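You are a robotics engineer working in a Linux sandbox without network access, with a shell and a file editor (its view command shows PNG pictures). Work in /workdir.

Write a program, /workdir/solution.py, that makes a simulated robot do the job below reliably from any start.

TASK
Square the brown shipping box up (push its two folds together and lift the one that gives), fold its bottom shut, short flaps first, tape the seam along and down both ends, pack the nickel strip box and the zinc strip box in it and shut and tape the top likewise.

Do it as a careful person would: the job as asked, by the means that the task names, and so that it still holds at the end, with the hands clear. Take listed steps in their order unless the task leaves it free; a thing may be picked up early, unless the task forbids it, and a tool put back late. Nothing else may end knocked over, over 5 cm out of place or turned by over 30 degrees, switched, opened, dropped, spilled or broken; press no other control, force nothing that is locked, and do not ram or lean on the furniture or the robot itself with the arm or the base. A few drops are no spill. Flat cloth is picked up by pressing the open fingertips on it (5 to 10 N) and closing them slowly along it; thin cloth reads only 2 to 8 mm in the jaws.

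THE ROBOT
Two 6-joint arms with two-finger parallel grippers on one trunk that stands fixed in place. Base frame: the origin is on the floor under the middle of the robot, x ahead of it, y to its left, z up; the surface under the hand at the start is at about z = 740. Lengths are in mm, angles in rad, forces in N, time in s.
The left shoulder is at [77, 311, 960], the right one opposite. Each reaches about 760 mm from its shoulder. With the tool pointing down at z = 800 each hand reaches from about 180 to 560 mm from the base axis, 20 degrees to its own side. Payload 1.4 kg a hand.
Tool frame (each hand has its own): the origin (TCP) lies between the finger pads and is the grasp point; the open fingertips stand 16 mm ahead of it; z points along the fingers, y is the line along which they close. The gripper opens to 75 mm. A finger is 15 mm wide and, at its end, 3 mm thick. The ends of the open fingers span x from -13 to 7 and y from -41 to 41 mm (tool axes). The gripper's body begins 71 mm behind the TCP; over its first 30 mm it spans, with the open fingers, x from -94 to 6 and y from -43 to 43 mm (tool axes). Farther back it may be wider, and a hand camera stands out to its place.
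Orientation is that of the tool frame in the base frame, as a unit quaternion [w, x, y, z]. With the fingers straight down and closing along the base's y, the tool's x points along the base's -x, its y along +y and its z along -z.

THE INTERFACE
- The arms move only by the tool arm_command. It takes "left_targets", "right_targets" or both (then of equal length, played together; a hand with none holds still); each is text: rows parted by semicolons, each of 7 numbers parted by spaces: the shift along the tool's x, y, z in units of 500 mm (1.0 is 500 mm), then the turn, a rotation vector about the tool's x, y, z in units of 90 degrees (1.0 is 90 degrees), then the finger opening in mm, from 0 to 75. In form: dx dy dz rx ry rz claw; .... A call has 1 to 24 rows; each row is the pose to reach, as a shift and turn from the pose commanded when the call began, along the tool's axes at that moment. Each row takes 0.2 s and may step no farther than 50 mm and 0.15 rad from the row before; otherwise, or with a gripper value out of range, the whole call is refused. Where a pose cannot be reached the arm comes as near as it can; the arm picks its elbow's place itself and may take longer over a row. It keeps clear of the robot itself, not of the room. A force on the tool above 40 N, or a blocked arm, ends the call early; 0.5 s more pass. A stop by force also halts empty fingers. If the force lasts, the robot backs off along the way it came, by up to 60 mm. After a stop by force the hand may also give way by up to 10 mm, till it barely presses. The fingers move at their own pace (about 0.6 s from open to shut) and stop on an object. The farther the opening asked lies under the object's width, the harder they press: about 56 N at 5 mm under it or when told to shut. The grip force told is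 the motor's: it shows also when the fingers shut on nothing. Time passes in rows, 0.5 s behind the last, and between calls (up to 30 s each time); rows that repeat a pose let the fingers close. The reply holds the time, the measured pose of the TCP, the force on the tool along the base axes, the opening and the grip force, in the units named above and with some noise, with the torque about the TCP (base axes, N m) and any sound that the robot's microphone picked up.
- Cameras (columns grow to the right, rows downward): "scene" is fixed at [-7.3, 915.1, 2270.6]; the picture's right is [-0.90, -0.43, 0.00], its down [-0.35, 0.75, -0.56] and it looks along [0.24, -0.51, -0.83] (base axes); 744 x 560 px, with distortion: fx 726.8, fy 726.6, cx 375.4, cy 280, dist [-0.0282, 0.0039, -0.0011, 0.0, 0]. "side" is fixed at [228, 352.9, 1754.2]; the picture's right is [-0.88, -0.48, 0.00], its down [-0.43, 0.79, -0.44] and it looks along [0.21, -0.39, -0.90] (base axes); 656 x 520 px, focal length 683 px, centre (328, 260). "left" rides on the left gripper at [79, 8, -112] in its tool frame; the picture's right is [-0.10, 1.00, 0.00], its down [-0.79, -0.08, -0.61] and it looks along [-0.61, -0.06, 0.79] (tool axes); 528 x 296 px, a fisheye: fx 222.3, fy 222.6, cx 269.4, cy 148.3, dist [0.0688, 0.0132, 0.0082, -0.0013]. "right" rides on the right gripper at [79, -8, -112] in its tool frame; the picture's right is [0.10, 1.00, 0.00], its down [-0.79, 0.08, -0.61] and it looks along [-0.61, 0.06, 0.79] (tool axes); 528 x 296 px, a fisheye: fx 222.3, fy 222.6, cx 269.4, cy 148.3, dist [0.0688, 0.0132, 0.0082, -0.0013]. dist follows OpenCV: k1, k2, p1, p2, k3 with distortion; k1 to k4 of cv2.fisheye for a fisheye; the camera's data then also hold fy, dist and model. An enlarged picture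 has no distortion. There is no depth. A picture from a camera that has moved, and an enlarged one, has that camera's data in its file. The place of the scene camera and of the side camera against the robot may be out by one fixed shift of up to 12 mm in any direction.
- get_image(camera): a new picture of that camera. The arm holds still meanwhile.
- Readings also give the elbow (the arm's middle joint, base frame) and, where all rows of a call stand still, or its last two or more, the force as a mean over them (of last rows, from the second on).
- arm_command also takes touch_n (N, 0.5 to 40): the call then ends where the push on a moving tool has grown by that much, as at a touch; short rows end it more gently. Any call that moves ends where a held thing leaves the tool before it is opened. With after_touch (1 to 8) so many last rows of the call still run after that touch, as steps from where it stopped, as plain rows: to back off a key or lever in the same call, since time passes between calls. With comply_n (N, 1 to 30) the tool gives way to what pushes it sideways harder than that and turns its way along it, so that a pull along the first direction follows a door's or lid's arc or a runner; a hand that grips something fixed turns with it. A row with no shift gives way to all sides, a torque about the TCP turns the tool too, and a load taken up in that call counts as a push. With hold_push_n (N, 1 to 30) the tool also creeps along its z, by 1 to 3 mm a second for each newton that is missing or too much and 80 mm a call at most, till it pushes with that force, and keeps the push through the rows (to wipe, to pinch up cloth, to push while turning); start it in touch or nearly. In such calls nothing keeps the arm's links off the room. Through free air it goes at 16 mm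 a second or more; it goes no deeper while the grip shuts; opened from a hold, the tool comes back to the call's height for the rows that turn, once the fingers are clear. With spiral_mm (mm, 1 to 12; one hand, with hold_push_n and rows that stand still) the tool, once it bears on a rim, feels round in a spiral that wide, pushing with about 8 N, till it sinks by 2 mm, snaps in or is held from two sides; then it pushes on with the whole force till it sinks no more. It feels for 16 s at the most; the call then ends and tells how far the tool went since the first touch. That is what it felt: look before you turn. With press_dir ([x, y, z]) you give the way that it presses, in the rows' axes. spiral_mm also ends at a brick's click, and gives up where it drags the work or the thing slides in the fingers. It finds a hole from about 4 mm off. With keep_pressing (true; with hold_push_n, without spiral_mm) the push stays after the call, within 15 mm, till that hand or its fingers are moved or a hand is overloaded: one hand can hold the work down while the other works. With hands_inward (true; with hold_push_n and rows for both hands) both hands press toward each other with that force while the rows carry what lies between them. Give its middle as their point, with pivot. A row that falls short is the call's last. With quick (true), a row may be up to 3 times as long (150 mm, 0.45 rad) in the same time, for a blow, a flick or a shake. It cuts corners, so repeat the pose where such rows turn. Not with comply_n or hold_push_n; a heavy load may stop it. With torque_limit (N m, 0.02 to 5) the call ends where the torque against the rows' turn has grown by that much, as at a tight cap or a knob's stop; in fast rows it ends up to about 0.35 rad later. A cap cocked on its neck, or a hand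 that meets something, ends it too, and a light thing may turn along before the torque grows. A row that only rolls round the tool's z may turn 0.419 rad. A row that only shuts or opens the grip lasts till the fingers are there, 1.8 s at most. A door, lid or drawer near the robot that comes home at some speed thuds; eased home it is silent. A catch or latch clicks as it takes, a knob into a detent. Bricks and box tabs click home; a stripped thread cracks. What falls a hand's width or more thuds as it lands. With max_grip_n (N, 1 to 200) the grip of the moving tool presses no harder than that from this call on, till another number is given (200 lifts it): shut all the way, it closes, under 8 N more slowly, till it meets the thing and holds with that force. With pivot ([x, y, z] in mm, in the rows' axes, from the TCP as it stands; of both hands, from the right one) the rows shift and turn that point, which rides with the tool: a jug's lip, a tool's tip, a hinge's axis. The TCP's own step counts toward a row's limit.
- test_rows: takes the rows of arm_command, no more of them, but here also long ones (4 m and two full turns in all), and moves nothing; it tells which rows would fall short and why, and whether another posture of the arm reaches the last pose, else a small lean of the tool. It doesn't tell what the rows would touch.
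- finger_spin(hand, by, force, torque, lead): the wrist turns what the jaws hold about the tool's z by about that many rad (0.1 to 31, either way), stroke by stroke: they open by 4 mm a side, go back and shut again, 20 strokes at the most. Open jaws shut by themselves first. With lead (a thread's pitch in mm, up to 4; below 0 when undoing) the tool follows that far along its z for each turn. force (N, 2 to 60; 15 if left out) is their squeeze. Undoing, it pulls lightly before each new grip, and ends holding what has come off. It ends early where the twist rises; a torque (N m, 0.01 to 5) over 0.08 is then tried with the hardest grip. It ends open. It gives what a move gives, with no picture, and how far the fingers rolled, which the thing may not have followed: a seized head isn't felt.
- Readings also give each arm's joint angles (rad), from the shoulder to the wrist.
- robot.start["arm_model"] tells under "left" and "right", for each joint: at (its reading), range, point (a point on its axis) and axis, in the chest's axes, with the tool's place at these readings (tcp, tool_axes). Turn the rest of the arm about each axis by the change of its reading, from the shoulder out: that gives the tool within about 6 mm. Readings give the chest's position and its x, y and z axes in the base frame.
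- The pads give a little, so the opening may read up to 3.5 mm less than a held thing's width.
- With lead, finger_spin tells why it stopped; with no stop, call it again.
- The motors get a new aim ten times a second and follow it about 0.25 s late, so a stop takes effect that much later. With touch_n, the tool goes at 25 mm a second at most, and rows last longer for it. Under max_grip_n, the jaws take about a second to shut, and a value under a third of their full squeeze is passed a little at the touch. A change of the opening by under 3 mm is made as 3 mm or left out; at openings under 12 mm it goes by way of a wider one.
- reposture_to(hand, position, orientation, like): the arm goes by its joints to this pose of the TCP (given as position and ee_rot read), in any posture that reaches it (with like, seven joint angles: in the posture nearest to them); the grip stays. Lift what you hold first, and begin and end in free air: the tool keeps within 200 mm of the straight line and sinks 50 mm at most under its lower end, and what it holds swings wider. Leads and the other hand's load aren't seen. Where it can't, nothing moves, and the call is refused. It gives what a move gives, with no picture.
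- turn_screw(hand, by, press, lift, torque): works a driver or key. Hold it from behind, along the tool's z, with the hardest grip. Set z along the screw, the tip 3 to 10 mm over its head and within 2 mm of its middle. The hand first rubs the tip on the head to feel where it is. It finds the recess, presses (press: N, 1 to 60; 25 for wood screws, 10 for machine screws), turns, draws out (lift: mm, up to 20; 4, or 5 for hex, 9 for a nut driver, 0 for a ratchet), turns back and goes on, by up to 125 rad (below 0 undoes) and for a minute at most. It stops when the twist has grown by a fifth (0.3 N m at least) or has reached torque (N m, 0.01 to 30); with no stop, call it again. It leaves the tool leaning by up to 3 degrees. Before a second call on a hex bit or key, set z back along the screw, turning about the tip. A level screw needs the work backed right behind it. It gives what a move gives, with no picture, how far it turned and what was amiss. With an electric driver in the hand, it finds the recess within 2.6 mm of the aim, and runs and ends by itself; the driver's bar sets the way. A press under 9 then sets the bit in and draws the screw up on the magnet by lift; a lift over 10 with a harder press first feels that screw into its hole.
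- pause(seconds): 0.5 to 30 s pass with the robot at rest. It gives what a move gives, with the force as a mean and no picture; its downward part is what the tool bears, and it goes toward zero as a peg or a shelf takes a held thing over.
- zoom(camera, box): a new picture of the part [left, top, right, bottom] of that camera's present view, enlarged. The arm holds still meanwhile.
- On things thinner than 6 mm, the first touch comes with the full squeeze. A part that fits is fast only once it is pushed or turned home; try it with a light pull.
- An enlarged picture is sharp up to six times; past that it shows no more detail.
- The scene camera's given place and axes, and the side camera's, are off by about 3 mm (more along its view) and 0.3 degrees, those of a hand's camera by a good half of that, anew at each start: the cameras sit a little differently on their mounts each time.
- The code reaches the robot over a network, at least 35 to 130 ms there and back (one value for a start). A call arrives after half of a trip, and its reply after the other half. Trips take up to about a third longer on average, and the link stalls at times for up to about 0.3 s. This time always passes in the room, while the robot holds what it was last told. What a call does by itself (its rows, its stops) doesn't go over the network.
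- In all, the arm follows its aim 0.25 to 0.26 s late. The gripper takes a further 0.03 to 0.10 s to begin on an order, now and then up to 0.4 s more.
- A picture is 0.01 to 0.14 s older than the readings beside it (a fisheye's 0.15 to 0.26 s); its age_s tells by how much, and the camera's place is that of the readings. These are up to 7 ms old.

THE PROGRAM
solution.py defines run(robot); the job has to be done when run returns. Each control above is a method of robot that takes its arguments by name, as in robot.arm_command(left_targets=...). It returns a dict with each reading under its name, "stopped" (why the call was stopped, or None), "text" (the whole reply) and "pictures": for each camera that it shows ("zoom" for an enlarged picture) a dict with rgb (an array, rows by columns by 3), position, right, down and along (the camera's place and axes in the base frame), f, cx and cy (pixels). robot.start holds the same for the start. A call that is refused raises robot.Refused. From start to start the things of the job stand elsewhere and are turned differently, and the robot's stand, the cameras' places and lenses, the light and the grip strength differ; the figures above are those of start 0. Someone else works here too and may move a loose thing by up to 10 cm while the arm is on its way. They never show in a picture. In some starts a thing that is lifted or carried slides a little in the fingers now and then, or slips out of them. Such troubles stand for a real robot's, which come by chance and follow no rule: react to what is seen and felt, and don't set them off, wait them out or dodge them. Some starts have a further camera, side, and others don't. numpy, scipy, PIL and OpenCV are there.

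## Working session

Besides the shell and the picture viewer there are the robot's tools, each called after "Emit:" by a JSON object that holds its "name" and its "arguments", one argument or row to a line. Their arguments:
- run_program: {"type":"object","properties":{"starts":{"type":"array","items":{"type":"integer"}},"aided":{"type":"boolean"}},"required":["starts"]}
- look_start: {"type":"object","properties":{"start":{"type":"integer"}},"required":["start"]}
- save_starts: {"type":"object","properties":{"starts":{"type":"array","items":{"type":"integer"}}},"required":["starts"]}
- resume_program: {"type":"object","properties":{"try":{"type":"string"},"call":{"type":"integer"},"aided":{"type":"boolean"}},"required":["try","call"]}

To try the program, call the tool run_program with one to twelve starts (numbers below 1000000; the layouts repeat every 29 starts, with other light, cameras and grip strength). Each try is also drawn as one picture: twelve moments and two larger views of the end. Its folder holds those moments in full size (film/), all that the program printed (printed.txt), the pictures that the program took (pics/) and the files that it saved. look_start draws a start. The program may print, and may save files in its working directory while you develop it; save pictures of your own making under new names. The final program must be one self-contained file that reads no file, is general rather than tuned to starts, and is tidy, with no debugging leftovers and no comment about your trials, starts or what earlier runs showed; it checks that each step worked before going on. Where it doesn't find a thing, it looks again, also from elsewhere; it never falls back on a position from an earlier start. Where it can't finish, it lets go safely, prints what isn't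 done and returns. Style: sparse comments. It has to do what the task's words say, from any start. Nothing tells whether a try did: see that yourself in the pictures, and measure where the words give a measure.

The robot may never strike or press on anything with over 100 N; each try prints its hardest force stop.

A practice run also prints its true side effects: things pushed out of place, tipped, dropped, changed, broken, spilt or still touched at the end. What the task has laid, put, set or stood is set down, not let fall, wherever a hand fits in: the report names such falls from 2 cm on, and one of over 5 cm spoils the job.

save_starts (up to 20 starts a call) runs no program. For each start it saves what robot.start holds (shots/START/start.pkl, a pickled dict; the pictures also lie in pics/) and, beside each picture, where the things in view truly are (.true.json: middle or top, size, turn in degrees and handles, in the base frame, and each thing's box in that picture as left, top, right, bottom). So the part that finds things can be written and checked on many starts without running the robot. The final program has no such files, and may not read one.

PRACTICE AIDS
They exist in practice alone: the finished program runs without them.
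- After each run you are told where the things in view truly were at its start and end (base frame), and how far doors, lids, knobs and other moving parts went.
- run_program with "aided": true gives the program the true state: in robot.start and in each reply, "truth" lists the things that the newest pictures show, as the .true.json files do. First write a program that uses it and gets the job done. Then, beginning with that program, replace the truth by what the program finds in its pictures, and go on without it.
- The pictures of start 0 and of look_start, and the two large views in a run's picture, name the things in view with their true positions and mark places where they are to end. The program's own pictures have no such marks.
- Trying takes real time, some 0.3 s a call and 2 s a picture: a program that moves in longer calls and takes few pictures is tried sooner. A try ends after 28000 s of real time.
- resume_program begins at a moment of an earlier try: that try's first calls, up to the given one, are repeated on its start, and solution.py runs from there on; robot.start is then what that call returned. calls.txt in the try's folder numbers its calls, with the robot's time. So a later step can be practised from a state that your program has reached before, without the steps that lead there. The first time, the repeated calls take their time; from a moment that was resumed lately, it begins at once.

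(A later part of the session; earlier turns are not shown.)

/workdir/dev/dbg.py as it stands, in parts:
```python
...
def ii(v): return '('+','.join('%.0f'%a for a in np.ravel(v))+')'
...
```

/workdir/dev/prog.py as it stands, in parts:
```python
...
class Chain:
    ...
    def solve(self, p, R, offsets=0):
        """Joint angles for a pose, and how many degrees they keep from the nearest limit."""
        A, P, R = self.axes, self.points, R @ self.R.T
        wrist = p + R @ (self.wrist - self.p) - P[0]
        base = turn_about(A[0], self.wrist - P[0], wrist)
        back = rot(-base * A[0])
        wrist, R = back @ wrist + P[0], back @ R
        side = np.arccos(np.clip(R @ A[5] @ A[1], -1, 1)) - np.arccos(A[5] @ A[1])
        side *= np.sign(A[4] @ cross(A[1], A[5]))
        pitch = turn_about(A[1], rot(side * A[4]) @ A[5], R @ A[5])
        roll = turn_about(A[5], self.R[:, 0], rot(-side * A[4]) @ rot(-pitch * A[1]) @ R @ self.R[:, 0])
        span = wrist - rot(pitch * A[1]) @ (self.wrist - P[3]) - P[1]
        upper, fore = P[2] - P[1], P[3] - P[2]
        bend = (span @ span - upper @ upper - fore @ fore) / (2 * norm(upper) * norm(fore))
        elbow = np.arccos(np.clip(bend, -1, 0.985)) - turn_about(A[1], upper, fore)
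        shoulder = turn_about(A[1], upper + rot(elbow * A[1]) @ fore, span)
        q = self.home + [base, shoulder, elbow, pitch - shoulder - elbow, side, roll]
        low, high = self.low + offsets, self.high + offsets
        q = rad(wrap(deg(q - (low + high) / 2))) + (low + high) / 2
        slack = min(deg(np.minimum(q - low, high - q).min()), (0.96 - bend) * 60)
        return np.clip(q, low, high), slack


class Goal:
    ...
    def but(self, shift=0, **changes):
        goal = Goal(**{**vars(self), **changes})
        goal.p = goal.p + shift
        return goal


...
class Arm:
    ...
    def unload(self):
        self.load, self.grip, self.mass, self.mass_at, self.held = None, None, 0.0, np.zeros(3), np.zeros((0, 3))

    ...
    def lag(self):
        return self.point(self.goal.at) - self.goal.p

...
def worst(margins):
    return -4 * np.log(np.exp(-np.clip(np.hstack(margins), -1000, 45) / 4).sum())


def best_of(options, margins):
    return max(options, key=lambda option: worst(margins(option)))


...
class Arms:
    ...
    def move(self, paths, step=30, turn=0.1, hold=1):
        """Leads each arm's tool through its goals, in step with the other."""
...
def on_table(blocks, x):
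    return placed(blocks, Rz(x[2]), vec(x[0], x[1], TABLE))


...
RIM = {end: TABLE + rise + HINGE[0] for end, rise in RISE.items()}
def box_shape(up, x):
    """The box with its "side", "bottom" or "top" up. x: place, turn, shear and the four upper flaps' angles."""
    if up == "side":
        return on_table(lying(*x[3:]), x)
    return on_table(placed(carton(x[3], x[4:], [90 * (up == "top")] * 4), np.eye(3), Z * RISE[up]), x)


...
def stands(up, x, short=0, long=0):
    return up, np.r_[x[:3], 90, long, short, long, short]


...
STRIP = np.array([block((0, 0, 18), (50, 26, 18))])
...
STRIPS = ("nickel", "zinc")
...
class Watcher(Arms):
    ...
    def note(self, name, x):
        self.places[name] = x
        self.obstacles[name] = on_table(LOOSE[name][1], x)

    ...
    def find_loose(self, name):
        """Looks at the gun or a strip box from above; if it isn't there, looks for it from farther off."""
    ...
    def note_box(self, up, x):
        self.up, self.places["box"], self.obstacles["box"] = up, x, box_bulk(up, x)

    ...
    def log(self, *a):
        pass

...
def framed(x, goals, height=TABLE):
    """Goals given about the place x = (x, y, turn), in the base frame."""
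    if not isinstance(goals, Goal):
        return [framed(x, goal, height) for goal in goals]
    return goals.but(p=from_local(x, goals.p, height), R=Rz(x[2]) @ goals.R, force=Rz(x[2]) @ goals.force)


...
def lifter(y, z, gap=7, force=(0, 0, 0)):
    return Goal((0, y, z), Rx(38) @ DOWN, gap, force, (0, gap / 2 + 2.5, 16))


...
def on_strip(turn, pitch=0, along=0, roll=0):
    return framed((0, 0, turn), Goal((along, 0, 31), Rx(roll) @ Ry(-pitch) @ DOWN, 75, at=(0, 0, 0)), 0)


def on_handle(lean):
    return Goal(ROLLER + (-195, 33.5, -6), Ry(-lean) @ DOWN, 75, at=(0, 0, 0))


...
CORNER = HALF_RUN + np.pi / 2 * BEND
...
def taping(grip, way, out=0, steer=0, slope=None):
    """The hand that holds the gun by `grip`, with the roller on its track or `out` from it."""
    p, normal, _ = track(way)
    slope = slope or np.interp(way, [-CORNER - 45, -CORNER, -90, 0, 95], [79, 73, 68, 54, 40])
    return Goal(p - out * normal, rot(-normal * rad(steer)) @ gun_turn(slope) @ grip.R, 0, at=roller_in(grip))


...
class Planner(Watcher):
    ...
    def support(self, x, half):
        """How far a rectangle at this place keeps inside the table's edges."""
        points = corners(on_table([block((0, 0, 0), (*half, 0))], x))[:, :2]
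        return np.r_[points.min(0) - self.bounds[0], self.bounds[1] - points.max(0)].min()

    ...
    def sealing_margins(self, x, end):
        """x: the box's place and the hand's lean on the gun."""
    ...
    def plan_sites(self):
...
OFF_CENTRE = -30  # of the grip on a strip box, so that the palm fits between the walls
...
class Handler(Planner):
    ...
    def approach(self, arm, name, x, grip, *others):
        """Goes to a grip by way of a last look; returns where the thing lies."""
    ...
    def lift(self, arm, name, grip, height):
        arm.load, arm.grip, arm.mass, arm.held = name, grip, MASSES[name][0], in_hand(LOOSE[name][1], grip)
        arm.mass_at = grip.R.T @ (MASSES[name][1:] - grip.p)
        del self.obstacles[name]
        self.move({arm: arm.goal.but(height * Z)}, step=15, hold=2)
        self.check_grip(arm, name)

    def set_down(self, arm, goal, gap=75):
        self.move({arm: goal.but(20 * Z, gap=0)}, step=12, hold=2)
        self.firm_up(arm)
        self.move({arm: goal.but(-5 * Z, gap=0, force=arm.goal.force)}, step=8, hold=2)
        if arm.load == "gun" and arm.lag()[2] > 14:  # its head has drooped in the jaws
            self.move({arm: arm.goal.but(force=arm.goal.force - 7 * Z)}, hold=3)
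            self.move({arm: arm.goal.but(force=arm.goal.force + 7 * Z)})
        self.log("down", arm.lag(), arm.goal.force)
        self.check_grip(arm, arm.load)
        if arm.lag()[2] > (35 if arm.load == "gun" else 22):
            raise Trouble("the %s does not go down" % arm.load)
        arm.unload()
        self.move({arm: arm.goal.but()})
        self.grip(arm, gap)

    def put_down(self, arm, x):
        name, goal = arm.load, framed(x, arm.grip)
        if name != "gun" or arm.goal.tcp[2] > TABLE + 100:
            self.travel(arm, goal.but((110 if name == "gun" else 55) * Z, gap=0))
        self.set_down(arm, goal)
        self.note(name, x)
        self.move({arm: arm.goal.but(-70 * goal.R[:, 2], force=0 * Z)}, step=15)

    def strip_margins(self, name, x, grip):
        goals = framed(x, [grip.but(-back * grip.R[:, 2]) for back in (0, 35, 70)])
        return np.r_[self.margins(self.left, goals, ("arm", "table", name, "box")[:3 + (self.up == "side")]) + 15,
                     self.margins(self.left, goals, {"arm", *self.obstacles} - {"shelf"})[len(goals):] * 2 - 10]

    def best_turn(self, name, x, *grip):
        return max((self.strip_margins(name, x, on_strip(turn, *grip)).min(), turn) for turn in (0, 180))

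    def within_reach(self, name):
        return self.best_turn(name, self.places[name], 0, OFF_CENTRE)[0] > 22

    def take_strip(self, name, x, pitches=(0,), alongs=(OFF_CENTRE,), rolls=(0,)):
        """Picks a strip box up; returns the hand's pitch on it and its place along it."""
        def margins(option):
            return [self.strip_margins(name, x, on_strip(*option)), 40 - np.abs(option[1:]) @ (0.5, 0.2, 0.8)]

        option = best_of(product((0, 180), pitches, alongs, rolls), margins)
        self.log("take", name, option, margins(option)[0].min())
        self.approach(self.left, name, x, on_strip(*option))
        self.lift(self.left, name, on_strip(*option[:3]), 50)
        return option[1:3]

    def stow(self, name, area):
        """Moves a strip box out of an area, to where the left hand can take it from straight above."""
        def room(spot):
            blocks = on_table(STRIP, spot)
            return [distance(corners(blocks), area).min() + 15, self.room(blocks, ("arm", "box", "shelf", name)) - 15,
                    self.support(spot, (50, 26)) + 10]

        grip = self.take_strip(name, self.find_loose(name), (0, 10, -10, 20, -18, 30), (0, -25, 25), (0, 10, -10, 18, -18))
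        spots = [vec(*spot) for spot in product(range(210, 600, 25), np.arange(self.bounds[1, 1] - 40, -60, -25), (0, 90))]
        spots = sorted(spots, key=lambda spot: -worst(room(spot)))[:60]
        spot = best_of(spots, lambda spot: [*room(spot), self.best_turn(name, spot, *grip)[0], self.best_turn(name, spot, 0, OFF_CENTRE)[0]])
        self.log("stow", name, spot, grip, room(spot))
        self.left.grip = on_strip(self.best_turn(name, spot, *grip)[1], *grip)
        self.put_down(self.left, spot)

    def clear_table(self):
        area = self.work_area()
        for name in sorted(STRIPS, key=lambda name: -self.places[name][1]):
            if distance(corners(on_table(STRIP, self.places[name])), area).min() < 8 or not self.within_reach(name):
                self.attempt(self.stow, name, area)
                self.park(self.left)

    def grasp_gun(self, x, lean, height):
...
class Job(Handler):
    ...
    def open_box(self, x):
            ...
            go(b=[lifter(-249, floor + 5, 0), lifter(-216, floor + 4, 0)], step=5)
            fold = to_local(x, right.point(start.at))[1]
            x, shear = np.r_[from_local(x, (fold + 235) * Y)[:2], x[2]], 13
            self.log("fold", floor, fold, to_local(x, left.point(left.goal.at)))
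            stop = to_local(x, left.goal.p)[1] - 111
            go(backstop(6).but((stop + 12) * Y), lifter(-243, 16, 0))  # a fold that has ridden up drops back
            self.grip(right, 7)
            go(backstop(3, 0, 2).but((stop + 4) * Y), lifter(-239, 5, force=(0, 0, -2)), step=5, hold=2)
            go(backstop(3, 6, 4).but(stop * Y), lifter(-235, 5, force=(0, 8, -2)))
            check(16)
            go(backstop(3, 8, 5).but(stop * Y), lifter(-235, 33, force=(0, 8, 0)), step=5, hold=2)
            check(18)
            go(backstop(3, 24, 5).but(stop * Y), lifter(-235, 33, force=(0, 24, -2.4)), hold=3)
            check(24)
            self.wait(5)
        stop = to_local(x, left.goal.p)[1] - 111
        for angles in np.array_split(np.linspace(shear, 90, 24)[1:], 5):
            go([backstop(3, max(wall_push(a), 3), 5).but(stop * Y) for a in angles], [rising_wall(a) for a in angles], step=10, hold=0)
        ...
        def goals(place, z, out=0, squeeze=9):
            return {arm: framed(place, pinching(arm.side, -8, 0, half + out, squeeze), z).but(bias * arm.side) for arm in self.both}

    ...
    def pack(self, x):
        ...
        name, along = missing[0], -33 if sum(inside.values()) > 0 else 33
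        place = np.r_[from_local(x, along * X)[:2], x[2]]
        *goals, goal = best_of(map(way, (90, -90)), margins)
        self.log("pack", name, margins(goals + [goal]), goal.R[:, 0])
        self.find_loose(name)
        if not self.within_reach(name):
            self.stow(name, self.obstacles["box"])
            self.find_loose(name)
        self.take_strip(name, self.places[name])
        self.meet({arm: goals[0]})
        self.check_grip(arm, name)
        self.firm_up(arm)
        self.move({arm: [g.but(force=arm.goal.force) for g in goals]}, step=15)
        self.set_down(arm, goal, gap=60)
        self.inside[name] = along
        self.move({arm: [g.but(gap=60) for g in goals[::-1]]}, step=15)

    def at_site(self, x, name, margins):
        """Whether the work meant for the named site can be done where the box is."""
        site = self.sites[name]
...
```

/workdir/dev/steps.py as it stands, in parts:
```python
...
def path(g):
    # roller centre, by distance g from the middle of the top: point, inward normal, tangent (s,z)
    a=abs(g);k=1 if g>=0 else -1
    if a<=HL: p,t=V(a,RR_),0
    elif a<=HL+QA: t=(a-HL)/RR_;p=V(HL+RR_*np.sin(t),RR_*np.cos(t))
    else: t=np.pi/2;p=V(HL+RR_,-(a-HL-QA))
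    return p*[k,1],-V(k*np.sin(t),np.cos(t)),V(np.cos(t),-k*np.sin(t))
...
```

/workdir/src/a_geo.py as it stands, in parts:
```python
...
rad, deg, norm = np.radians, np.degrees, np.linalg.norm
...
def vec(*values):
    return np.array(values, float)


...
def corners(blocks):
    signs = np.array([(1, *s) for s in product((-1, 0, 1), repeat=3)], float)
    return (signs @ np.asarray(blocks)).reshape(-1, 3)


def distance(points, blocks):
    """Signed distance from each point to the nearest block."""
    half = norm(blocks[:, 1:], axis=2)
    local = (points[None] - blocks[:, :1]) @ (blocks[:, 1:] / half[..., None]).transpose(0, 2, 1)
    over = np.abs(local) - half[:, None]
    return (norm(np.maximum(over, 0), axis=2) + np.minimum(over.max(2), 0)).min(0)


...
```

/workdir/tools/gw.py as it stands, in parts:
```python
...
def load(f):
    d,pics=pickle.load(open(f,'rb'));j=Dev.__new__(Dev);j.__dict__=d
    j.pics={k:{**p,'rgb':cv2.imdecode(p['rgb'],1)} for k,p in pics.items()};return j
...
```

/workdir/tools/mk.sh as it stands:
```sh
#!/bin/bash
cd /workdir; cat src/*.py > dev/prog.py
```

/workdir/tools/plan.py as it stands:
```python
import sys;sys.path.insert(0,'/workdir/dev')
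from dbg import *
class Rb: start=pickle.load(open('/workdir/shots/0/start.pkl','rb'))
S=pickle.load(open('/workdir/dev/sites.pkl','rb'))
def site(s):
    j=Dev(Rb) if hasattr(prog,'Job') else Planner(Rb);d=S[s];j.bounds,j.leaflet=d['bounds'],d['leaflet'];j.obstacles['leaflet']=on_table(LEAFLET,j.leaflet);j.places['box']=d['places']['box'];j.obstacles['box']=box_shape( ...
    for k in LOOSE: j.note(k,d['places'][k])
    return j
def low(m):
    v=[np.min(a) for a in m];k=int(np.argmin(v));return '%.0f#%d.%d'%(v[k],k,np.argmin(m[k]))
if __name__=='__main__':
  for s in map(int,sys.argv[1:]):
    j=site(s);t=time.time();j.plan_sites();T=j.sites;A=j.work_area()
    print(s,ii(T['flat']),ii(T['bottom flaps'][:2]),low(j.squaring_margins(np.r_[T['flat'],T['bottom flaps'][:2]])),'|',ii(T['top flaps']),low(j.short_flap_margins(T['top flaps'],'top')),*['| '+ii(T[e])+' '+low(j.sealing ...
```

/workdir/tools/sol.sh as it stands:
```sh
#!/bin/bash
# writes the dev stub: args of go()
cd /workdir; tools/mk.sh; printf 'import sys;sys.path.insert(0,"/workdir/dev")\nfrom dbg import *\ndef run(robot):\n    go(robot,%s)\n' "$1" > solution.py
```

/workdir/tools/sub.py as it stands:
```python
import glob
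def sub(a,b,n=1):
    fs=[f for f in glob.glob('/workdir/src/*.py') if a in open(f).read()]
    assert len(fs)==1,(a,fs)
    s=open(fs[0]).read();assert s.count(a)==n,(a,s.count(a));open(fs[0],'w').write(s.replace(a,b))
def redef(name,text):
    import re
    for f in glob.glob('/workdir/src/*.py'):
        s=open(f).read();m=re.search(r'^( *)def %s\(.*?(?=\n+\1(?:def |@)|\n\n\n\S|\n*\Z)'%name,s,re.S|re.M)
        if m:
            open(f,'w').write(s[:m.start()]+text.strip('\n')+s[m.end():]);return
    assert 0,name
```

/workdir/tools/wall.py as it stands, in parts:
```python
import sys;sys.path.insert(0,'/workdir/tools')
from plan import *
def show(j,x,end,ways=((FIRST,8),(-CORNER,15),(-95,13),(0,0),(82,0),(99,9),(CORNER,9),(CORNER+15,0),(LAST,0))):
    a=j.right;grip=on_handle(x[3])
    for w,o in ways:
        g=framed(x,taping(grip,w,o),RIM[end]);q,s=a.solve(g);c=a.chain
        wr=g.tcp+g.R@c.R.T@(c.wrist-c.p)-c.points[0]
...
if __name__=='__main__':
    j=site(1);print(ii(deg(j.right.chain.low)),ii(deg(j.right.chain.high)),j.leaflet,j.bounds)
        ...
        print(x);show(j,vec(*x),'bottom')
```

```bash
cd /workdir; python3 - <<'E'
import sys;sys.path.insert(0,'tools')
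from sub import *
sub('''        slack = min(deg(np.minimum(q - low, high - q).min()), (0.96 - bend) * 60)
''','''        slack = min(deg(np.minimum(q - low, high - q).min()), (0.96 - bend) * 60, (norm((wrist - P[0])[:2]) - 40) / 3.5)
''')
sub('''        """Joint angles for a pose, and how many degrees they keep from the nearest limit."""''',
'''        """Joint angles for a pose, and about how many degrees they keep from a limit or a singular posture."""''')
sub('''        self.move({arm: goal.but(-5 * Z, gap=0, force=arm.goal.force)}, step=8, hold=2)
        if arm.load == "gun" and arm.lag()[2] > 14:''','''        down = goal.but(-5 * Z, gap=0, force=arm.goal.force)
        try:
            self.move({arm: down}, step=4, hold=2)
        except Trouble:  # the touch itself may stop the arm
            self.move({arm: down}, step=2, hold=2)
        if arm.load == "gun" and arm.lag()[2] > 14:''')
sub('''        self.move({arm: [g.but(force=arm.goal.force) for g in goals]}, step=15)
        self.set_down(arm, goal, gap=60)
        self.inside[name] = along
        self.move({arm: [g.but(gap=60) for g in goals[::-1]]}, step=15)
''','''        try:
            self.move({arm: [g.but(force=arm.goal.force) for g in goals]}, step=15)
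            self.set_down(arm, goal, gap=60)
            self.inside[name] = along
        finally:
            self.move({arm: [g.but(gap=None) for g in goals[::-1] if g.p[2] > arm.goal.p[2]]}, step=15)
''')
sub('''lifter(-235, 5, force=(0, 8, -2)))
''','''lifter(-235, 5, force=(0, 8, -2)), step=0.4)
''')
redef('take_strip','''
    def take_strip(self, name, x, grips):
        """Picks a strip box up by the best of some grips, each a pitch, a place along it and a roll with a margin of its own."""
        def margins(option):
            turn, grip = option
            return [self.strip_margins(name, x, on_strip(turn, *grip)), 40 - np.abs(grip) @ (0.5, 0.2, 0.8), grips[grip]]

        turn, grip = best_of(product((0, 180), grips), margins)
        self.log("take", name, turn, grip, margins((turn, grip))[0].min(), grips[grip])
        self.approach(self.left, name, x, on_strip(turn, *grip))
        self.lift(self.left, name, on_strip(turn, *grip[:2]), 50)
        return grip[:2]
''')
redef('stow','''
    def stow(self, name, area):
        """Moves a strip box out of an area, if possible to where the left hand can take it from straight above."""
        def room(spot):
            blocks = on_table(STRIP, spot)
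            clear = distance(corners(blocks), area).min()
            return [min(clear + 15, 3 * clear), self.room(blocks, ("arm", "box", "shelf", name)) - 15, self.support(spot, (50, 26)) + 20]

        def margins(spot):
            return [*room(spot), max(self.best_turn(name, spot, pitch)[0] for pitch in (0, 12, -12)),
                    max(self.best_turn(name, spot, 0, OFF_CENTRE)[0], 5)]

        x = self.find_loose(name)
        spots = [vec(*spot) for spot in product(range(210, 600, 25), np.arange(self.bounds[1, 1] - 40, -60, -25), (0, 90))]
        spot = best_of(sorted(spots, key=lambda spot: -worst(room(spot)))[:60], margins)
        self.log("stow", name, spot, margins(spot), margins(x))
        if worst(margins(spot)) > worst(margins(x)) + 3:
            placing = {grip: self.best_turn(name, spot, *grip) for grip in product((0, 10, -10, 20, -18, 30), (0, -25, 25))}
            grip = self.take_strip(name, x, {(*grip, roll): placing[grip][0] for grip in placing for roll in (0, 10, -10, 18, -18)})
            self.left.grip = on_strip(placing[grip][1], *grip)
            self.put_down(self.left, spot)
''')
sub('''        self.take_strip(name, self.places[name])
''','''        self.take_strip(name, self.places[name], {(0, OFF_CENTRE, 0): 45})
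''')
E
tools/mk.sh; cat > /tmp/p.py <<'E'
import sys;sys.path.insert(0,'/workdir/tools')
from wall import *
out={}
for s in map(int,sys.argv[1:]):
    j=site(s);j.plan_sites();T=j.sites;out[s]=T
    def r(x,end):
        a=j.right;c=a.chain;g=framed(x,taping(on_handle(x[3]),CORNER,9),RIM[end]);return norm((g.tcp+g.R@c.R.T@(c.wrist-c.p)-c.points[0])[:2])
    print(s,*['| '+ii(T[e])+' '+low(j.sealing_margins(T[e],e))+' w%.0f r%.0f'%(worst(j.sealing_margins(T[e],e)),r(T[e],e)) for e in RIM],flush=True)
    pickle.dump(T,open('/tmp/sites_%d.pkl'%s,'wb'))
E
(python3 /tmp/p.py 1 4 5 8 15 > /tmp/a.txt &  python3 /tmp/p.py 18 19 2 0 25 > /tmp/b.txt; wait); cat /tmp/a.txt /tmp/b.txt
```

```text
1 | (392,-106,8,24) 24#6.0 w17 r82 | (394,42,20,13) 7#3.0 w0 r187
4 | (397,-115,6,24) 24#6.0 w18 r82 | (399,37,19,13) 7#3.0 w0 r186
5 | (401,-123,5,24) 24#6.0 w18 r82 | (399,-35,17,14) 6#3.15 w0 r152
8 | (399,-118,5,24) 24#6.0 w18 r82 | (401,-39,17,14) 7#3.15 w1 r151
15 | (407,-134,3,24) 24#6.0 w18 r82 | (424,-93,10,18) 10#3.0 w5 r137
18 | (401,-122,5,24) 24#6.0 w18 r82 | (410,-61,14,16) 8#3.0 w3 r143
19 | (381,-114,8,23) 13#3.8 w10 r76 | (380,68,22,15) -4#3.8 w-8 r191
2 | (421,-168,-3,24) 24#6.0 w18 r82 | (452,-171,-0,22) 11#3.0 w7 r127
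0 | (421,-168,-3,24) 24#6.0 w18 r82 | (452,-173,-1,22) 12#3.0 w7 r126
25 | (441,-180,-5,22) 18#0.0 w13 r100 | (452,-173,-1,22) 12#3.0 w7 r126
```

```bash
cd /workdir; cat > /tmp/q.py <<'E'
import sys;sys.path.insert(0,'/workdir/tools')
from plan import *
for s in map(int,sys.argv[1:]):
    j=site(s);f='/tmp/sites_%d.pkl'%s
    if not os.path.exists(f): j.plan_sites();pickle.dump(j.sites,open(f,'wb'))
    j.sites=pickle.load(open(f,'rb'));L=[]
    j.find_loose=lambda n:j.places[n];j.park=lambda *a:0;j.approach=lambda *a:0
    j.lift=lambda arm,name,grip,h:(setattr(arm,'load',name),j.obstacles.pop(name))
    j.put_down=lambda arm,x:(j.note(arm.load,x),arm.unload())
    j.log=lambda *a:L.append(a)
    j.clear_table();L.append(('|',));j.places['box']=j.sites['flat'];j.obstacles['box']=box_shape('side',j.sites['flat']);j.clear_table()
    L.append(('||',));j.note_box(*stands('top',j.sites['landing']))
    for n in STRIPS:
        if not j.within_reach(n): j.stow(n,j.obstacles['box'])
        L.append(('R','%.0f'%j.best_turn(n,j.places[n],0,OFF_CENTRE)[0]));del j.obstacles[n]
    print(s,*[(a[1][0]+ii(a[2])+ii(a[3])+'%.0f'%worst(a[4])) if a[0]=='stow' else ('t%.0f/%.0f'%(a[4],a[5])) if a[0]=='take' else ''.join(a) for a in L],flush=True)
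E
(python3 /tmp/q.py $(seq 0 2 28) > /tmp/a.txt &  python3 /tmp/q.py $(seq 1 2 28) > /tmp/b.txt; wait); sort -n /tmp/a.txt /tmp/b.txt
```

```text
0 z(485,195,0)(64,58,59,87,68)-98 t51/70 | || R64 R68
1 z(560,230,90)(50,33,35,31,27)-180 t63/31 n(260,255,90)(31,233,10,41,40)-92 t33/41 | || R40 R27
2 n(285,210,90)(54,197,49,65,65)-148 t82/65 z(510,260,0)(44,125,34,85,58)5 t39/76 | || R65 R58
3 z(510,155,0)(35,62,59,68,41)-129 t45/60 n(285,130,90)(59,134,59,66,65)-83 t51/66 | || R65 R41
4 n(285,230,90)(52,115,35,66,65)-24 t45/65 z(535,230,90)(30,73,35,52,48)-166 t46/48 | || R65 R48
5 n(260,125,90)(37,180,10,41,40)-69 t79/41 z(335,125,90)(26,8,10,20,20)-111 t29/21 | n(260,125,90)(37,8,10,20,20)6 z(335,125,90)(26,8,10,20,20)6 || n(485,125,0)(102,41,34,46,52)6 t20/49 R52 R63
6 z(335,270,90)(61,45,54,91,80)4 t36/83 n(485,295,0)(75,59,59,87,72)-180 t86/55 | || R72 R89
7 n(335,170,90)(68,161,54,112,101)-137 t63/99 z(510,195,0)(44,84,59,77,50)-37 t29/46 | || R89 R50
8 z(535,280,90)(39,38,35,50,50)-86 t62/50 n(285,255,90)(65,183,60,66,65)-81 t53/65 | || R65 R50
9 z(410,250,0)(70,46,59,70,55)-132 t50/70 n(285,175,90)(44,34,59,66,45)-78 t94/65 | || R45 R92
10 n(285,225,90)(56,180,54,66,65)-107 t78/65 z(435,275,0)(45,59,34,87,87)-8 t46/70 | || R65 R87
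11 n(335,95,0)(40,78,59,78,48)-26 t67/78 z(560,95,90)(5,25,35,24,5)-152 t30/33 | z(560,95,90)(5,25,35,24,5)2 || R48 z(335,95,0)(94,227,59,58,48)5 t33/58 R48
12 n(285,275,90)(74,76,60,66,65)18 t51/66 z(535,275,90)(34,60,60,50,50)-165 t81/50 | || R65 R50
13 n(510,270,0)(43,103,34,85,59)12 t53/111 z(285,220,90)(57,134,54,65,65)-180 t93/65 | || R59 R65
14 z(460,195,0)(59,53,59,84,76)-101 t40/66 n(285,170,90)(90,84,54,66,65)-16 t73/65 | || R65 R76
15 z(560,150,90)(19,48,35,31,13)-111 t40/35 n(335,150,0)(33,134,59,78,48)-94 t95/78 | z(560,150,90)(19,48,35,31,13)12 || R48 z(285,125,90)(83,306,59,51,65)13 t45/38 R65
16 z(460,100,0)(47,64,59,86,63)-64 t51/79 n(260,100,90)(39,109,34,41,40)-100 t70/41 | || R40 R63
17 n(285,215,90)(77,144,54,65,65)-97 t58/65 | || R65 R45
18 z(535,255,0)(26,48,34,48,37)-89 t55/46 | || R31 R37
19 n(535,195,90)(49,27,35,30,37)-6 t36/32 z(285,195,90)(39,181,35,66,65)-180 t86/65 | || R37 R65
20 z(260,150,90)(43,35,29,40,40)-95 t60/40 n(360,150,90)(39,33,35,41,41)-157 t70/41 | || R41 R40
21 z(535,255,0)(39,89,34,65,37)-5 t36/57 | || R94 R37
22 n(335,170,90)(55,102,49,110,101)-21 t53/99 z(485,220,0)(50,59,34,87,70)-135 t54/70 | || R66 R70
23 z(510,180,0)(42,48,59,74,47)-127 t85/65 | || R46 R47
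24 n(335,125,90)(49,166,54,112,98)-20 t86/95 z(485,150,0)(71,59,59,85,59)-24 t48/36 | || R66 R59
25 n(385,110,90)(39,84,59,91,87)-18 t50/84 z(510,135,0)(47,34,59,63,36)-62 t54/47 | || R42 R36
26 z(510,220,0)(36,73,34,81,54)-96 t54/50 n(310,170,90)(44,109,60,91,90)-27 t79/91 | || R90 R54
27 z(285,170,90)(66,158,60,66,65)20 t81/65 n(435,195,0)(38,59,59,87,83)-71 t46/70 | || R83 R65
28 z(335,160,0)(45,57,34,69,48)-115 t28/52 n(560,35,90)(18,57,135,11,5)-180 t26/26 | n(560,35,90)(18,57,135,11,5)4 || n(485,110,90)(85,59,60,53,53)4 t27/40 R53 R48
```

```bash
cd /workdir; tools/sol.sh ""; cat solution.py; mkdir -p old/c17b; cp src/*.py old/c17b/
```

```text
import sys;sys.path.insert(0,"/workdir/dev")
from dbg import *
def run(robot):
    go(robot,)
```

Emit:
{"name": "run_program", "arguments": {
  "starts": [141,146,147,149,150,153,156,160,163,164,173,152],
  "aided": true
}}

```text
start 141: the program ran to its end; ended at 1115 s after 411 calls; force stops 0; side effects: none; picture: runs/114_start141/film.png
truly, at the start (base frame, mm): brown shipping box middle [431.0, -79.0, 742.0], turned -81.0 degrees; nickel strip box middle [421.0, 101.0, 758.0], turned -37.0 degrees; brown shipping box inside top [391.0, -85.0, 813.0], turned -81.0 degrees; zinc strip box middle [554.0, 59.0, 758.0], turned -63.0 degrees; red tape gun middle [548.0, -507.0, 769.0], turned 7.0 degrees; brown shipping box right bottom flap middle [380.0, -259.0, 744.0], turned to -0.0 degrees (shut 90.0, open 0.0); brown shipping box back bottom flap middle [371.0, -230.0, 751.0], turned to 0.0 degrees (shut 90.0, open 0.0); brown shipping box right wall middle [456.0, -248.0, 744.0], turned to 2.0 degrees (shut 90.0, open 0.0); brown shipping box back wall middle [452.0, -218.0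, 751.0], turned to 178.0 degrees (shut 90.0, open 0.0); brown shipping box back top flap middle [532.0, -205.0, 751.0], turned to 0.0 degrees (shut 90.0, open 0.0)
truly, at the end (base frame, mm): brown shipping box middle [473.0, 53.0, 767.0], turned 172.0 degrees; nickel strip box middle [409.0, 133.0, 758.0], turned 1.0 degrees; brown shipping box inside top [475.0, 71.0, 847.0], turned 172.0 degrees; zinc strip box middle [528.0, 136.0, 758.0], turned -90.0 degrees; brown shipping box back bottom flap middle [472.0, 92.0, 923.0], turned to 8.0 degrees (shut 90.0, open 0.0); brown shipping box right bottom flap middle [407.0, 84.0, 850.0], turned to 85.7 degrees (shut 90.0, open 0.0); brown shipping box back top flap middle [452.0, -64.0, 882.0], turned to -0.4 degrees (shut 90.0, open 0.0); brown shipping box right wall middle [366.0, 47.0, 836.0], turned to 87.6 degrees (shut 90.0, open 0.0); brown shipping box front bottom flap middle [480.0, 109.0, 813.0], turned to 51.9 degrees (shut 90.0, open 0.0); brown shipping box right top flap middle [357.0, -27.0, 814.0], turned to 0.3 degrees (shut 90.0, open 0.0); brown shipping box back wall middle [462.0, 14.0, 905.0], turned to 92.4 degrees (shut 90.0, open 0.0); brown shipping box left bottom flap middle [538.0, 65.0, 847.0], turned to 88.6 degrees (shut 90.0, open 0.0); red tape gun middle [548.0, -507.0, 769.0], turned 7.0 degrees; brown shipping box left top flap middle [558.0, -54.0, 814.0], turned to 0.2 degrees (shut 90.0, open 0.0); brown shipping box front top flap middle [462.0, -25.0, 749.0], turned to 8.3 degrees (shut 90.0, open 0.0)
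truly, parts that move: brown shipping box right bottom flap turns from 90 (shut) to 0 (open) degrees: -0 at the start, -0 to 143.5 on the way, 85.7 at the end; brown shipping box back bottom flap turns from 90 (shut) to 0 (open) degrees: 0 at the start, -2 to 19.9 on the way, 8 at the end; brown shipping box right wall turns from 90 (shut) to 0 (open) degrees: 2 at the start, 2 to 135 on the way, 87.6 at the end; brown shipping box back wall turns from 90 (shut) to 0 (open) degrees: 178 at the start, 45 to 178 on the way, 92.4 at the end; brown shipping box back top flap turns from 90 (shut) to 0 (open) degrees: 0 at the start, -12.7 to 2.4 on the way, -0.4 at the end; brown shipping box front bottom flap turns from 90 (shut) to 0 (open) degrees: 0 at the start, -1.6 to 90.4 on the way, 51.9 at the end; brown shipping box left bottom flap turns from 90 (shut) to 0 (open) degrees: 0 at the start, 0 to 142.6 on the way, 88.6 at the end; brown shipping box left wall turns from 90 (shut) to 0 (open) degrees: 2 at the start, 2 to 135 on the way, 87.6 at the end

start 146: the program ran to its end; ended at 3421 s after 1743 calls; force stops 0; side effects: none; picture: runs/114_start146/film.png
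truly, at the start (base frame, mm): brown shipping box middle [293.0, -8.0, 742.0], turned -67.0 degrees; nickel strip box middle [236.0, 174.0, 758.0], turned -59.0 degrees; brown shipping box inside top [257.0, -24.0, 813.0], turned -67.0 degrees; zinc strip box middle [372.0, 180.0, 758.0], turned -52.0 degrees; brown shipping box left wall middle [282.0, 19.0, 748.0], turned to 2.0 degrees (shut 90.0, open 0.0); brown shipping box left bottom flap middle [210.0, -11.0, 748.0], turned to 0.0 degrees (shut 90.0, open 0.0); brown shipping box front bottom flap middle [219.0, -40.0, 742.0], turned to 0.0 degrees (shut 90.0, open 0.0); brown shipping box left top flap middle [353.0, 50.0, 748.0], turned to 0.0 degrees (shut 90.0, open 0.0); brown shipping box back wall middle [349.0, -137.0, 751.0], turned to 178.0 degrees (shut 90.0, open 0.0); brown shipping box front top flap middle [368.0, 24.0, 742.0], turned to 0.0 degrees (shut 90.0, open 0.0); brown shipping box back bottom flap middle [274.0, -169.0, 751.0], turned to 0.0 degrees (shut 90.0, open 0.0); brown shipping box right wall middle [361.0, -165.0, 744.0], turned to 2.0 degrees (shut 90.0, open 0.0); brown shipping box back top flap middle [423.0, -105.0, 751.0], turned to 0.0 degrees (shut 90.0, open 0.0); brown shipping box right bottom flap middle [289.0, -195.0, 744.0], turned to -0.0 degrees (shut 90.0, open 0.0); brown shipping box right top flap middle [432.0, -134.0, 744.0], turned to -0.0 degrees (shut 90.0, open 0.0); red tape gun middle [375.0, -344.0, 769.0], turned 6.0 degrees
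truly, at the end (base frame, mm): brown shipping box middle [362.0, 37.0, 787.0], turned 22.0 degrees; nickel strip box middle [411.0, -18.0, 764.0], turned 112.0 degrees; zinc strip box middle [355.0, -35.0, 765.0], turned -69.0 degrees; red tape gun middle [386.0, -347.0, 769.0], turned 7.0 degrees; brown shipping box left top flap middle [328.0, -53.0, 829.0], turned to 90.0 degrees (shut 90.0, open 0.0); brown shipping box back top flap middle [403.0, -62.0, 833.0], turned to 89.9 degrees (shut 90.0, open 0.0); brown shipping box left wall middle [295.0, -67.0, 787.0], turned to 89.5 degrees (shut 90.0, open 0.0); brown shipping box back wall middle [416.0, -96.0, 787.0], turned to 90.5 degrees (shut 90.0, open 0.0); brown shipping box front top flap middle [375.0, 4.0, 833.0], turned to 90.3 degrees (shut 90.0, open 0.0); brown shipping box left bottom flap middle [328.0, -53.0, 745.0], turned to 89.7 degrees (shut 90.0, open 0.0); brown shipping box back bottom flap middle [403.0, -62.0, 742.0], turned to 90.0 degrees (shut 90.0, open 0.0); brown shipping box right top flap middle [451.0, -5.0, 829.0], turned to 90.0 degrees (shut 90.0, open 0.0); brown shipping box front bottom flap middle [375.0, 4.0, 742.0], turned to 90.0 degrees (shut 90.0, open 0.0); brown shipping box right wall middle [484.0, 9.0, 787.0], turned to 89.5 degrees (shut 90.0, open 0.0)
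truly, parts that move: brown shipping box left wall turns from 90 (shut) to 0 (open) degrees: 2 at the start, 2 to 135 on the way, 89.5 at the end; brown shipping box left bottom flap turns from 90 (shut) to 0 (open) degrees: 0 at the start, 0 to 144 on the way, 89.7 at the end; brown shipping box front bottom flap turns from 90 (shut) to 0 (open) degrees: 0 at the start, -7.7 to 90.3 on the way, 90 at the end; brown shipping box left top flap turns from 90 (shut) to 0 (open) degrees: 0 at the start, -0.4 to 129.4 on the way, 90 at the end; brown shipping box back wall turns from 90 (shut) to 0 (open) degrees: 178 at the start, 45 to 178 on the way, 90.5 at the end; brown shipping box front top flap turns from 90 (shut) to 0 (open) degrees: 0 at the start, -1 to 90.4 on the way, 90.3 at the end; brown shipping box back bottom flap turns from 90 (shut) to 0 (open) degrees: 0 at the start, -8.1 to 90.4 on the way, 90 at the end; brown shipping box right wall turns from 90 (shut) to 0 (open) degrees: 2 at the start, 2 to 135 on the way, 89.5 at the end

start 147: the program ran to its end; ended at 1406 s after 761 calls; force stops 0; side effects: none; picture: runs/114_start147/film.png
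truly, at the start (base frame, mm): brown shipping box middle [377.0, -64.0, 742.0], turned -62.0 degrees; nickel strip box middle [370.0, 113.0, 758.0], turned 147.0 degrees; brown shipping box inside top [342.0, -83.0, 813.0], turned -62.0 degrees; zinc strip box middle [560.0, 111.0, 758.0], turned 104.0 degrees; brown shipping box back bottom flap middle [371.0, -226.0, 751.0], turned to 0.0 degrees (shut 90.0, open 0.0); brown shipping box back wall middle [443.0, -188.0, 751.0], turned to 178.0 degrees (shut 90.0, open 0.0); brown shipping box front bottom flap middle [305.0, -102.0, 742.0], turned to 0.0 degrees (shut 90.0, open 0.0); brown shipping box right bottom flap middle [388.0, -251.0, 744.0], turned to -0.0 degrees (shut 90.0, open 0.0); brown shipping box left bottom flap middle [295.0, -74.0, 748.0], turned to 0.0 degrees (shut 90.0, open 0.0); brown shipping box right wall middle [457.0, -215.0, 744.0], turned to 2.0 degrees (shut 90.0, open 0.0); brown shipping box left wall middle [363.0, -38.0, 748.0], turned to 2.0 degrees (shut 90.0, open 0.0); brown shipping box back top flap middle [514.0, -150.0, 751.0], turned to 0.0 degrees (shut 90.0, open 0.0); brown shipping box right top flap middle [525.0, -178.0, 744.0], turned to -0.0 degrees (shut 90.0, open 0.0); brown shipping box front top flap middle [449.0, -26.0, 742.0], turned to 0.0 degrees (shut 90.0, open 0.0); brown shipping box left top flap middle [432.0, -1.0, 748.0], turned to 0.0 degrees (shut 90.0, open 0.0); red tape gun middle [519.0, -381.0, 769.0], turned 0.0 degrees
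truly, at the end (base frame, mm): brown shipping box middle [435.0, -69.0, 787.0], turned 3.0 degrees; nickel strip box middle [470.0, -129.0, 765.0], turned 92.0 degrees; zinc strip box middle [404.0, -143.0, 765.0], turned 92.0 degrees; brown shipping box left top flap middle [372.0, -144.0, 829.0], turned to 89.7 degrees (shut 90.0, open 0.0); brown shipping box back top flap middle [440.0, -177.0, 833.0], turned to 90.0 degrees (shut 90.0, open 0.0); brown shipping box left wall middle [336.0, -146.0, 787.0], turned to 89.8 degrees (shut 90.0, open 0.0); brown shipping box back wall middle [442.0, -213.0, 787.0], turned to 90.2 degrees (shut 90.0, open 0.0); brown shipping box front top flap middle [436.0, -105.0, 833.0], turned to 89.9 degrees (shut 90.0, open 0.0); brown shipping box left bottom flap middle [372.0, -144.0, 745.0], turned to 89.7 degrees (shut 90.0, open 0.0); brown shipping box right top flap middle [504.0, -138.0, 829.0], turned to 89.7 degrees (shut 90.0, open 0.0); brown shipping box back bottom flap middle [440.0, -177.0, 742.0], turned to 90.0 degrees (shut 90.0, open 0.0); red tape gun middle [540.0, -382.0, 769.0], turned -1.0 degrees; brown shipping box front bottom flap middle [436.0, -105.0, 742.0], turned to 90.0 degrees (shut 90.0, open 0.0); brown shipping box right wall middle [540.0, -136.0, 787.0], turned to 89.8 degrees (shut 90.0, open 0.0)
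truly, parts that move: brown shipping box back bottom flap turns from 90 (shut) to 0 (open) degrees: 0 at the start, -2 to 90.4 on the way, 90 at the end; brown shipping box back wall turns from 90 (shut) to 0 (open) degrees: 178 at the start, 45 to 178 on the way, 90.2 at the end; brown shipping box front bottom flap turns from 90 (shut) to 0 (open) degrees: 0 at the start, 0 to 90.3 on the way, 90 at the end; brown shipping box right bottom flap turns from 90 (shut) to 0 (open) degrees: -0 at the start, -0 to 143.6 on the way, 89.7 at the end; brown shipping box left bottom flap turns from 90 (shut) to 0 (open) degrees: 0 at the start, 0 to 141.4 on the way, 89.7 at the end; brown shipping box right wall turns from 90 (shut) to 0 (open) degrees: 2 at the start, 2 to 135 on the way, 89.8 at the end; brown shipping box left wall turns from 90 (shut) to 0 (open) degrees: 2 at the start, 2 to 135 on the way, 89.8 at the end; brown shipping box back top flap turns from 90 (shut) to 0 (open) degrees: 0 at the start, -1.9 to 90.3 on the way, 90 at the end

start 149: the program ran to its end; ended at 1804 s after 926 calls; force stops 0; side effects: none; picture: runs/114_start149/film.png
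truly, at the start (base frame, mm): brown shipping box middle [284.0, -54.0, 742.0], turned -93.0 degrees; nickel strip box middle [266.0, 150.0, 758.0], turned -128.0 degrees; brown shipping box inside top [245.0, -52.0, 813.0], turned -93.0 degrees; zinc strip box middle [485.0, 115.0, 758.0], turned 0.0 degrees; brown shipping box back wall middle [277.0, -194.0, 751.0], turned to 178.0 degrees (shut 90.0, open 0.0); brown shipping box back top flap middle [358.0, -198.0, 751.0], turned to 0.0 degrees (shut 90.0, open 0.0); brown shipping box front top flap middle [365.0, -58.0, 742.0], turned to 0.0 degrees (shut 90.0, open 0.0); brown shipping box left wall middle [286.0, -24.0, 748.0], turned to 2.0 degrees (shut 90.0, open 0.0); brown shipping box left top flap middle [363.0, -28.0, 748.0], turned to 0.0 degrees (shut 90.0, open 0.0); brown shipping box back bottom flap middle [196.0, -190.0, 751.0], turned to 0.0 degrees (shut 90.0, open 0.0); brown shipping box front bottom flap middle [203.0, -50.0, 742.0], turned to 0.0 degrees (shut 90.0, open 0.0); brown shipping box left bottom flap middle [208.0, -20.0, 748.0], turned to 0.0 degrees (shut 90.0, open 0.0); red tape gun middle [322.0, -404.0, 769.0], turned 9.0 degrees; box leaflet middle [657.0, -122.0, 873.0], turned -90.0 degrees
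truly, at the end (base frame, mm): brown shipping box middle [369.0, 132.0, 787.0], turned 16.0 degrees; nickel strip box middle [418.0, 85.0, 765.0], turned 105.0 degrees; brown shipping box inside top [388.0, 63.0, 748.0], turned 16.0 degrees; red tape gun middle [333.0, -400.0, 769.0], turned 9.0 degrees; brown shipping box front top flap middle [379.0, 97.0, 833.0], turned to 90.3 degrees (shut 90.0, open 0.0); brown shipping box left top flap middle [325.0, 45.0, 829.0], turned to 90.0 degrees (shut 90.0, open 0.0); brown shipping box right top flap middle [452.0, 81.0, 829.0], turned to 90.0 degrees (shut 90.0, open 0.0); brown shipping box back top flap middle [399.0, 28.0, 833.0], turned to 89.4 degrees (shut 90.0, open 0.0); brown shipping box left wall middle [291.0, 35.0, 787.0], turned to 89.8 degrees (shut 90.0, open 0.0); brown shipping box front bottom flap middle [379.0, 97.0, 742.0], turned to 90.0 degrees (shut 90.0, open 0.0); brown shipping box right wall middle [487.0, 90.0, 787.0], turned to 89.8 degrees (shut 90.0, open 0.0); brown shipping box left bottom flap middle [325.0, 45.0, 745.0], turned to 89.7 degrees (shut 90.0, open 0.0); brown shipping box back wall middle [408.0, -6.0, 787.0], turned to 90.2 degrees (shut 90.0, open 0.0); brown shipping box back bottom flap middle [399.0, 28.0, 742.0], turned to 90.0 degrees (shut 90.0, open 0.0)
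truly, parts that move: brown shipping box back wall turns from 90 (shut) to 0 (open) degrees: 178 at the start, 45 to 178 on the way, 90.2 at the end; brown shipping box back top flap turns from 90 (shut) to 0 (open) degrees: 0 at the start, -2.6 to 90.3 on the way, 89.4 at the end; brown shipping box front top flap turns from 90 (shut) to 0 (open) degrees: 0 at the start, -2.5 to 90.3 on the way, 90.3 at the end; brown shipping box left wall turns from 90 (shut) to 0 (open) degrees: 2 at the start, 2 to 135 on the way, 89.8 at the end; brown shipping box left top flap turns from 90 (shut) to 0 (open) degrees: 0 at the start, 0 to 129.3 on the way, 90 at the end; brown shipping box back bottom flap turns from 90 (shut) to 0 (open) degrees: 0 at the start, -2.3 to 90.4 on the way, 90 at the end; brown shipping box front bottom flap turns from 90 (shut) to 0 (open) degrees: 0 at the start, 0 to 90.3 on the way, 90 at the end; brown shipping box left bottom flap turns from 90 (shut) to 0 (open) degrees: 0 at the start, 0 to 142.2 on the way, 89.7 at the end

start 150: the program ran to its end; ended at 1440 s after 801 calls; force stops 0; side effects: none; picture: runs/114_start150/film.png
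truly, at the start (base frame, mm): brown shipping box middle [412.0, -162.0, 742.0], turned -74.0 degrees; nickel strip box middle [318.0, 72.0, 758.0], turned 49.0 degrees; brown shipping box inside top [374.0, -173.0, 813.0], turned -74.0 degrees; zinc strip box middle [506.0, 42.0, 758.0], turned 75.0 degrees; brown shipping box left bottom flap middle [329.0, -155.0, 748.0], turned to 0.0 degrees (shut 90.0, open 0.0); brown shipping box front bottom flap middle [334.0, -185.0, 742.0], turned to 0.0 degrees (shut 90.0, open 0.0); brown shipping box left wall middle [403.0, -133.0, 748.0], turned to 2.0 degrees (shut 90.0, open 0.0); brown shipping box back bottom flap middle [373.0, -319.0, 751.0], turned to 0.0 degrees (shut 90.0, open 0.0); brown shipping box back wall middle [451.0, -296.0, 751.0], turned to 178.0 degrees (shut 90.0, open 0.0); brown shipping box left top flap middle [477.0, -111.0, 748.0], turned to 0.0 degrees (shut 90.0, open 0.0); brown shipping box front top flap middle [490.0, -139.0, 742.0], turned to 0.0 degrees (shut 90.0, open 0.0); brown shipping box back top flap middle [529.0, -273.0, 751.0], turned to 0.0 degrees (shut 90.0, open 0.0); box leaflet middle [673.0, -155.0, 873.0], turned -85.0 degrees; red tape gun middle [440.0, -527.0, 769.0], turned 0.0 degrees
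truly, at the end (base frame, mm): brown shipping box middle [399.0, -34.0, 856.0], turned -171.0 degrees; nickel strip box middle [332.0, 118.0, 758.0], turned -2.0 degrees; brown shipping box inside top [409.0, -105.0, 896.0], turned -171.0 degrees; zinc strip box middle [553.0, 122.0, 758.0], turned 91.0 degrees; brown shipping box right bottom flap middle [345.0, -114.0, 898.0], turned to 90.0 degrees (shut 90.0, open 0.0); brown shipping box back bottom flap middle [417.0, -140.0, 902.0], turned to 90.0 degrees (shut 90.0, open 0.0); brown shipping box back wall middle [423.0, -175.0, 856.0], turned to 89.0 degrees (shut 90.0, open 0.0); brown shipping box right wall middle [310.0, -120.0, 856.0], turned to 91.0 degrees (shut 90.0, open 0.0); brown shipping box front bottom flap middle [404.0, -69.0, 902.0], turned to 90.3 degrees (shut 90.0, open 0.0); brown shipping box right top flap middle [310.0, -120.0, 779.0], turned to 0.0 degrees (shut 90.0, open 0.0); brown shipping box back top flap middle [423.0, -176.0, 775.0], turned to -0.8 degrees (shut 90.0, open 0.0); brown shipping box left bottom flap middle [476.0, -95.0, 898.0], turned to 90.0 degrees (shut 90.0, open 0.0); brown shipping box left wall middle [511.0, -89.0, 856.0], turned to 91.0 degrees (shut 90.0, open 0.0); brown shipping box front top flap middle [399.0, -35.0, 775.0], turned to 1.8 degrees (shut 90.0, open 0.0); red tape gun middle [508.0, -529.0, 769.0], turned 5.0 degrees; brown shipping box left top flap middle [511.0, -89.0, 779.0], turned to 0.0 degrees (shut 90.0, open 0.0)
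truly, parts that move: brown shipping box left bottom flap turns from 90 (shut) to 0 (open) degrees: 0 at the start, 0 to 142.9 on the way, 90 at the end; brown shipping box front bottom flap turns from 90 (shut) to 0 (open) degrees: 0 at the start, 0 to 90.4 on the way, 90.3 at the end; brown shipping box left wall turns from 90 (shut) to 0 (open) degrees: 2 at the start, 2 to 135 on the way, 91 at the end; brown shipping box back bottom flap turns from 90 (shut) to 0 (open) degrees: 0 at the start, -2.9 to 90.4 on the way, 90 at the end; brown shipping box back wall turns from 90 (shut) to 0 (open) degrees: 178 at the start, 45 to 178 on the way, 89 at the end; brown shipping box left top flap turns from 90 (shut) to 0 (open) degrees: 0 at the start, 0 to 0 on the way, 0 at the end; brown shipping box front top flap turns from 90 (shut) to 0 (open) degrees: 0 at the start, -1.2 to 6.4 on the way, 1.8 at the end; brown shipping box back top flap turns from 90 (shut) to 0 (open) degrees: 0 at the start, -2.9 to 2.2 on the way, -0.8 at the end

start 153: the program ran to its end; ended at 1505 s after 805 calls; force stops 0; side effects: none; picture: runs/114_start153/film.png
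truly, at the start (base frame, mm): brown shipping box middle [300.0, -5.0, 742.0], turned -90.0 degrees; nickel strip box middle [273.0, 173.0, 758.0], turned 99.0 degrees; brown shipping box inside top [260.0, -5.0, 813.0], turned -90.0 degrees; zinc strip box middle [386.0, 233.0, 758.0], turned -80.0 degrees; brown shipping box left wall middle [300.0, 25.0, 748.0], turned to 2.0 degrees (shut 90.0, open 0.0); brown shipping box left bottom flap middle [223.0, 25.0, 748.0], turned to 0.0 degrees (shut 90.0, open 0.0); brown shipping box front bottom flap middle [219.0, -5.0, 742.0], turned to 0.0 degrees (shut 90.0, open 0.0); brown shipping box back wall middle [300.0, -145.0, 751.0], turned to 178.0 degrees (shut 90.0, open 0.0); brown shipping box back bottom flap middle [219.0, -145.0, 751.0], turned to 0.0 degrees (shut 90.0, open 0.0); brown shipping box left top flap middle [377.0, 25.0, 748.0], turned to 0.0 degrees (shut 90.0, open 0.0); brown shipping box front top flap middle [381.0, -5.0, 742.0], turned to 0.0 degrees (shut 90.0, open 0.0); brown shipping box right wall middle [300.0, -175.0, 744.0], turned to 2.0 degrees (shut 90.0, open 0.0); brown shipping box back top flap middle [381.0, -145.0, 751.0], turned to 0.0 degrees (shut 90.0, open 0.0); brown shipping box right bottom flap middle [223.0, -175.0, 744.0], turned to -0.0 degrees (shut 90.0, open 0.0); brown shipping box right top flap middle [377.0, -175.0, 744.0], turned to -0.0 degrees (shut 90.0, open 0.0); box leaflet middle [664.0, -35.0, 873.0], turned -90.0 degrees
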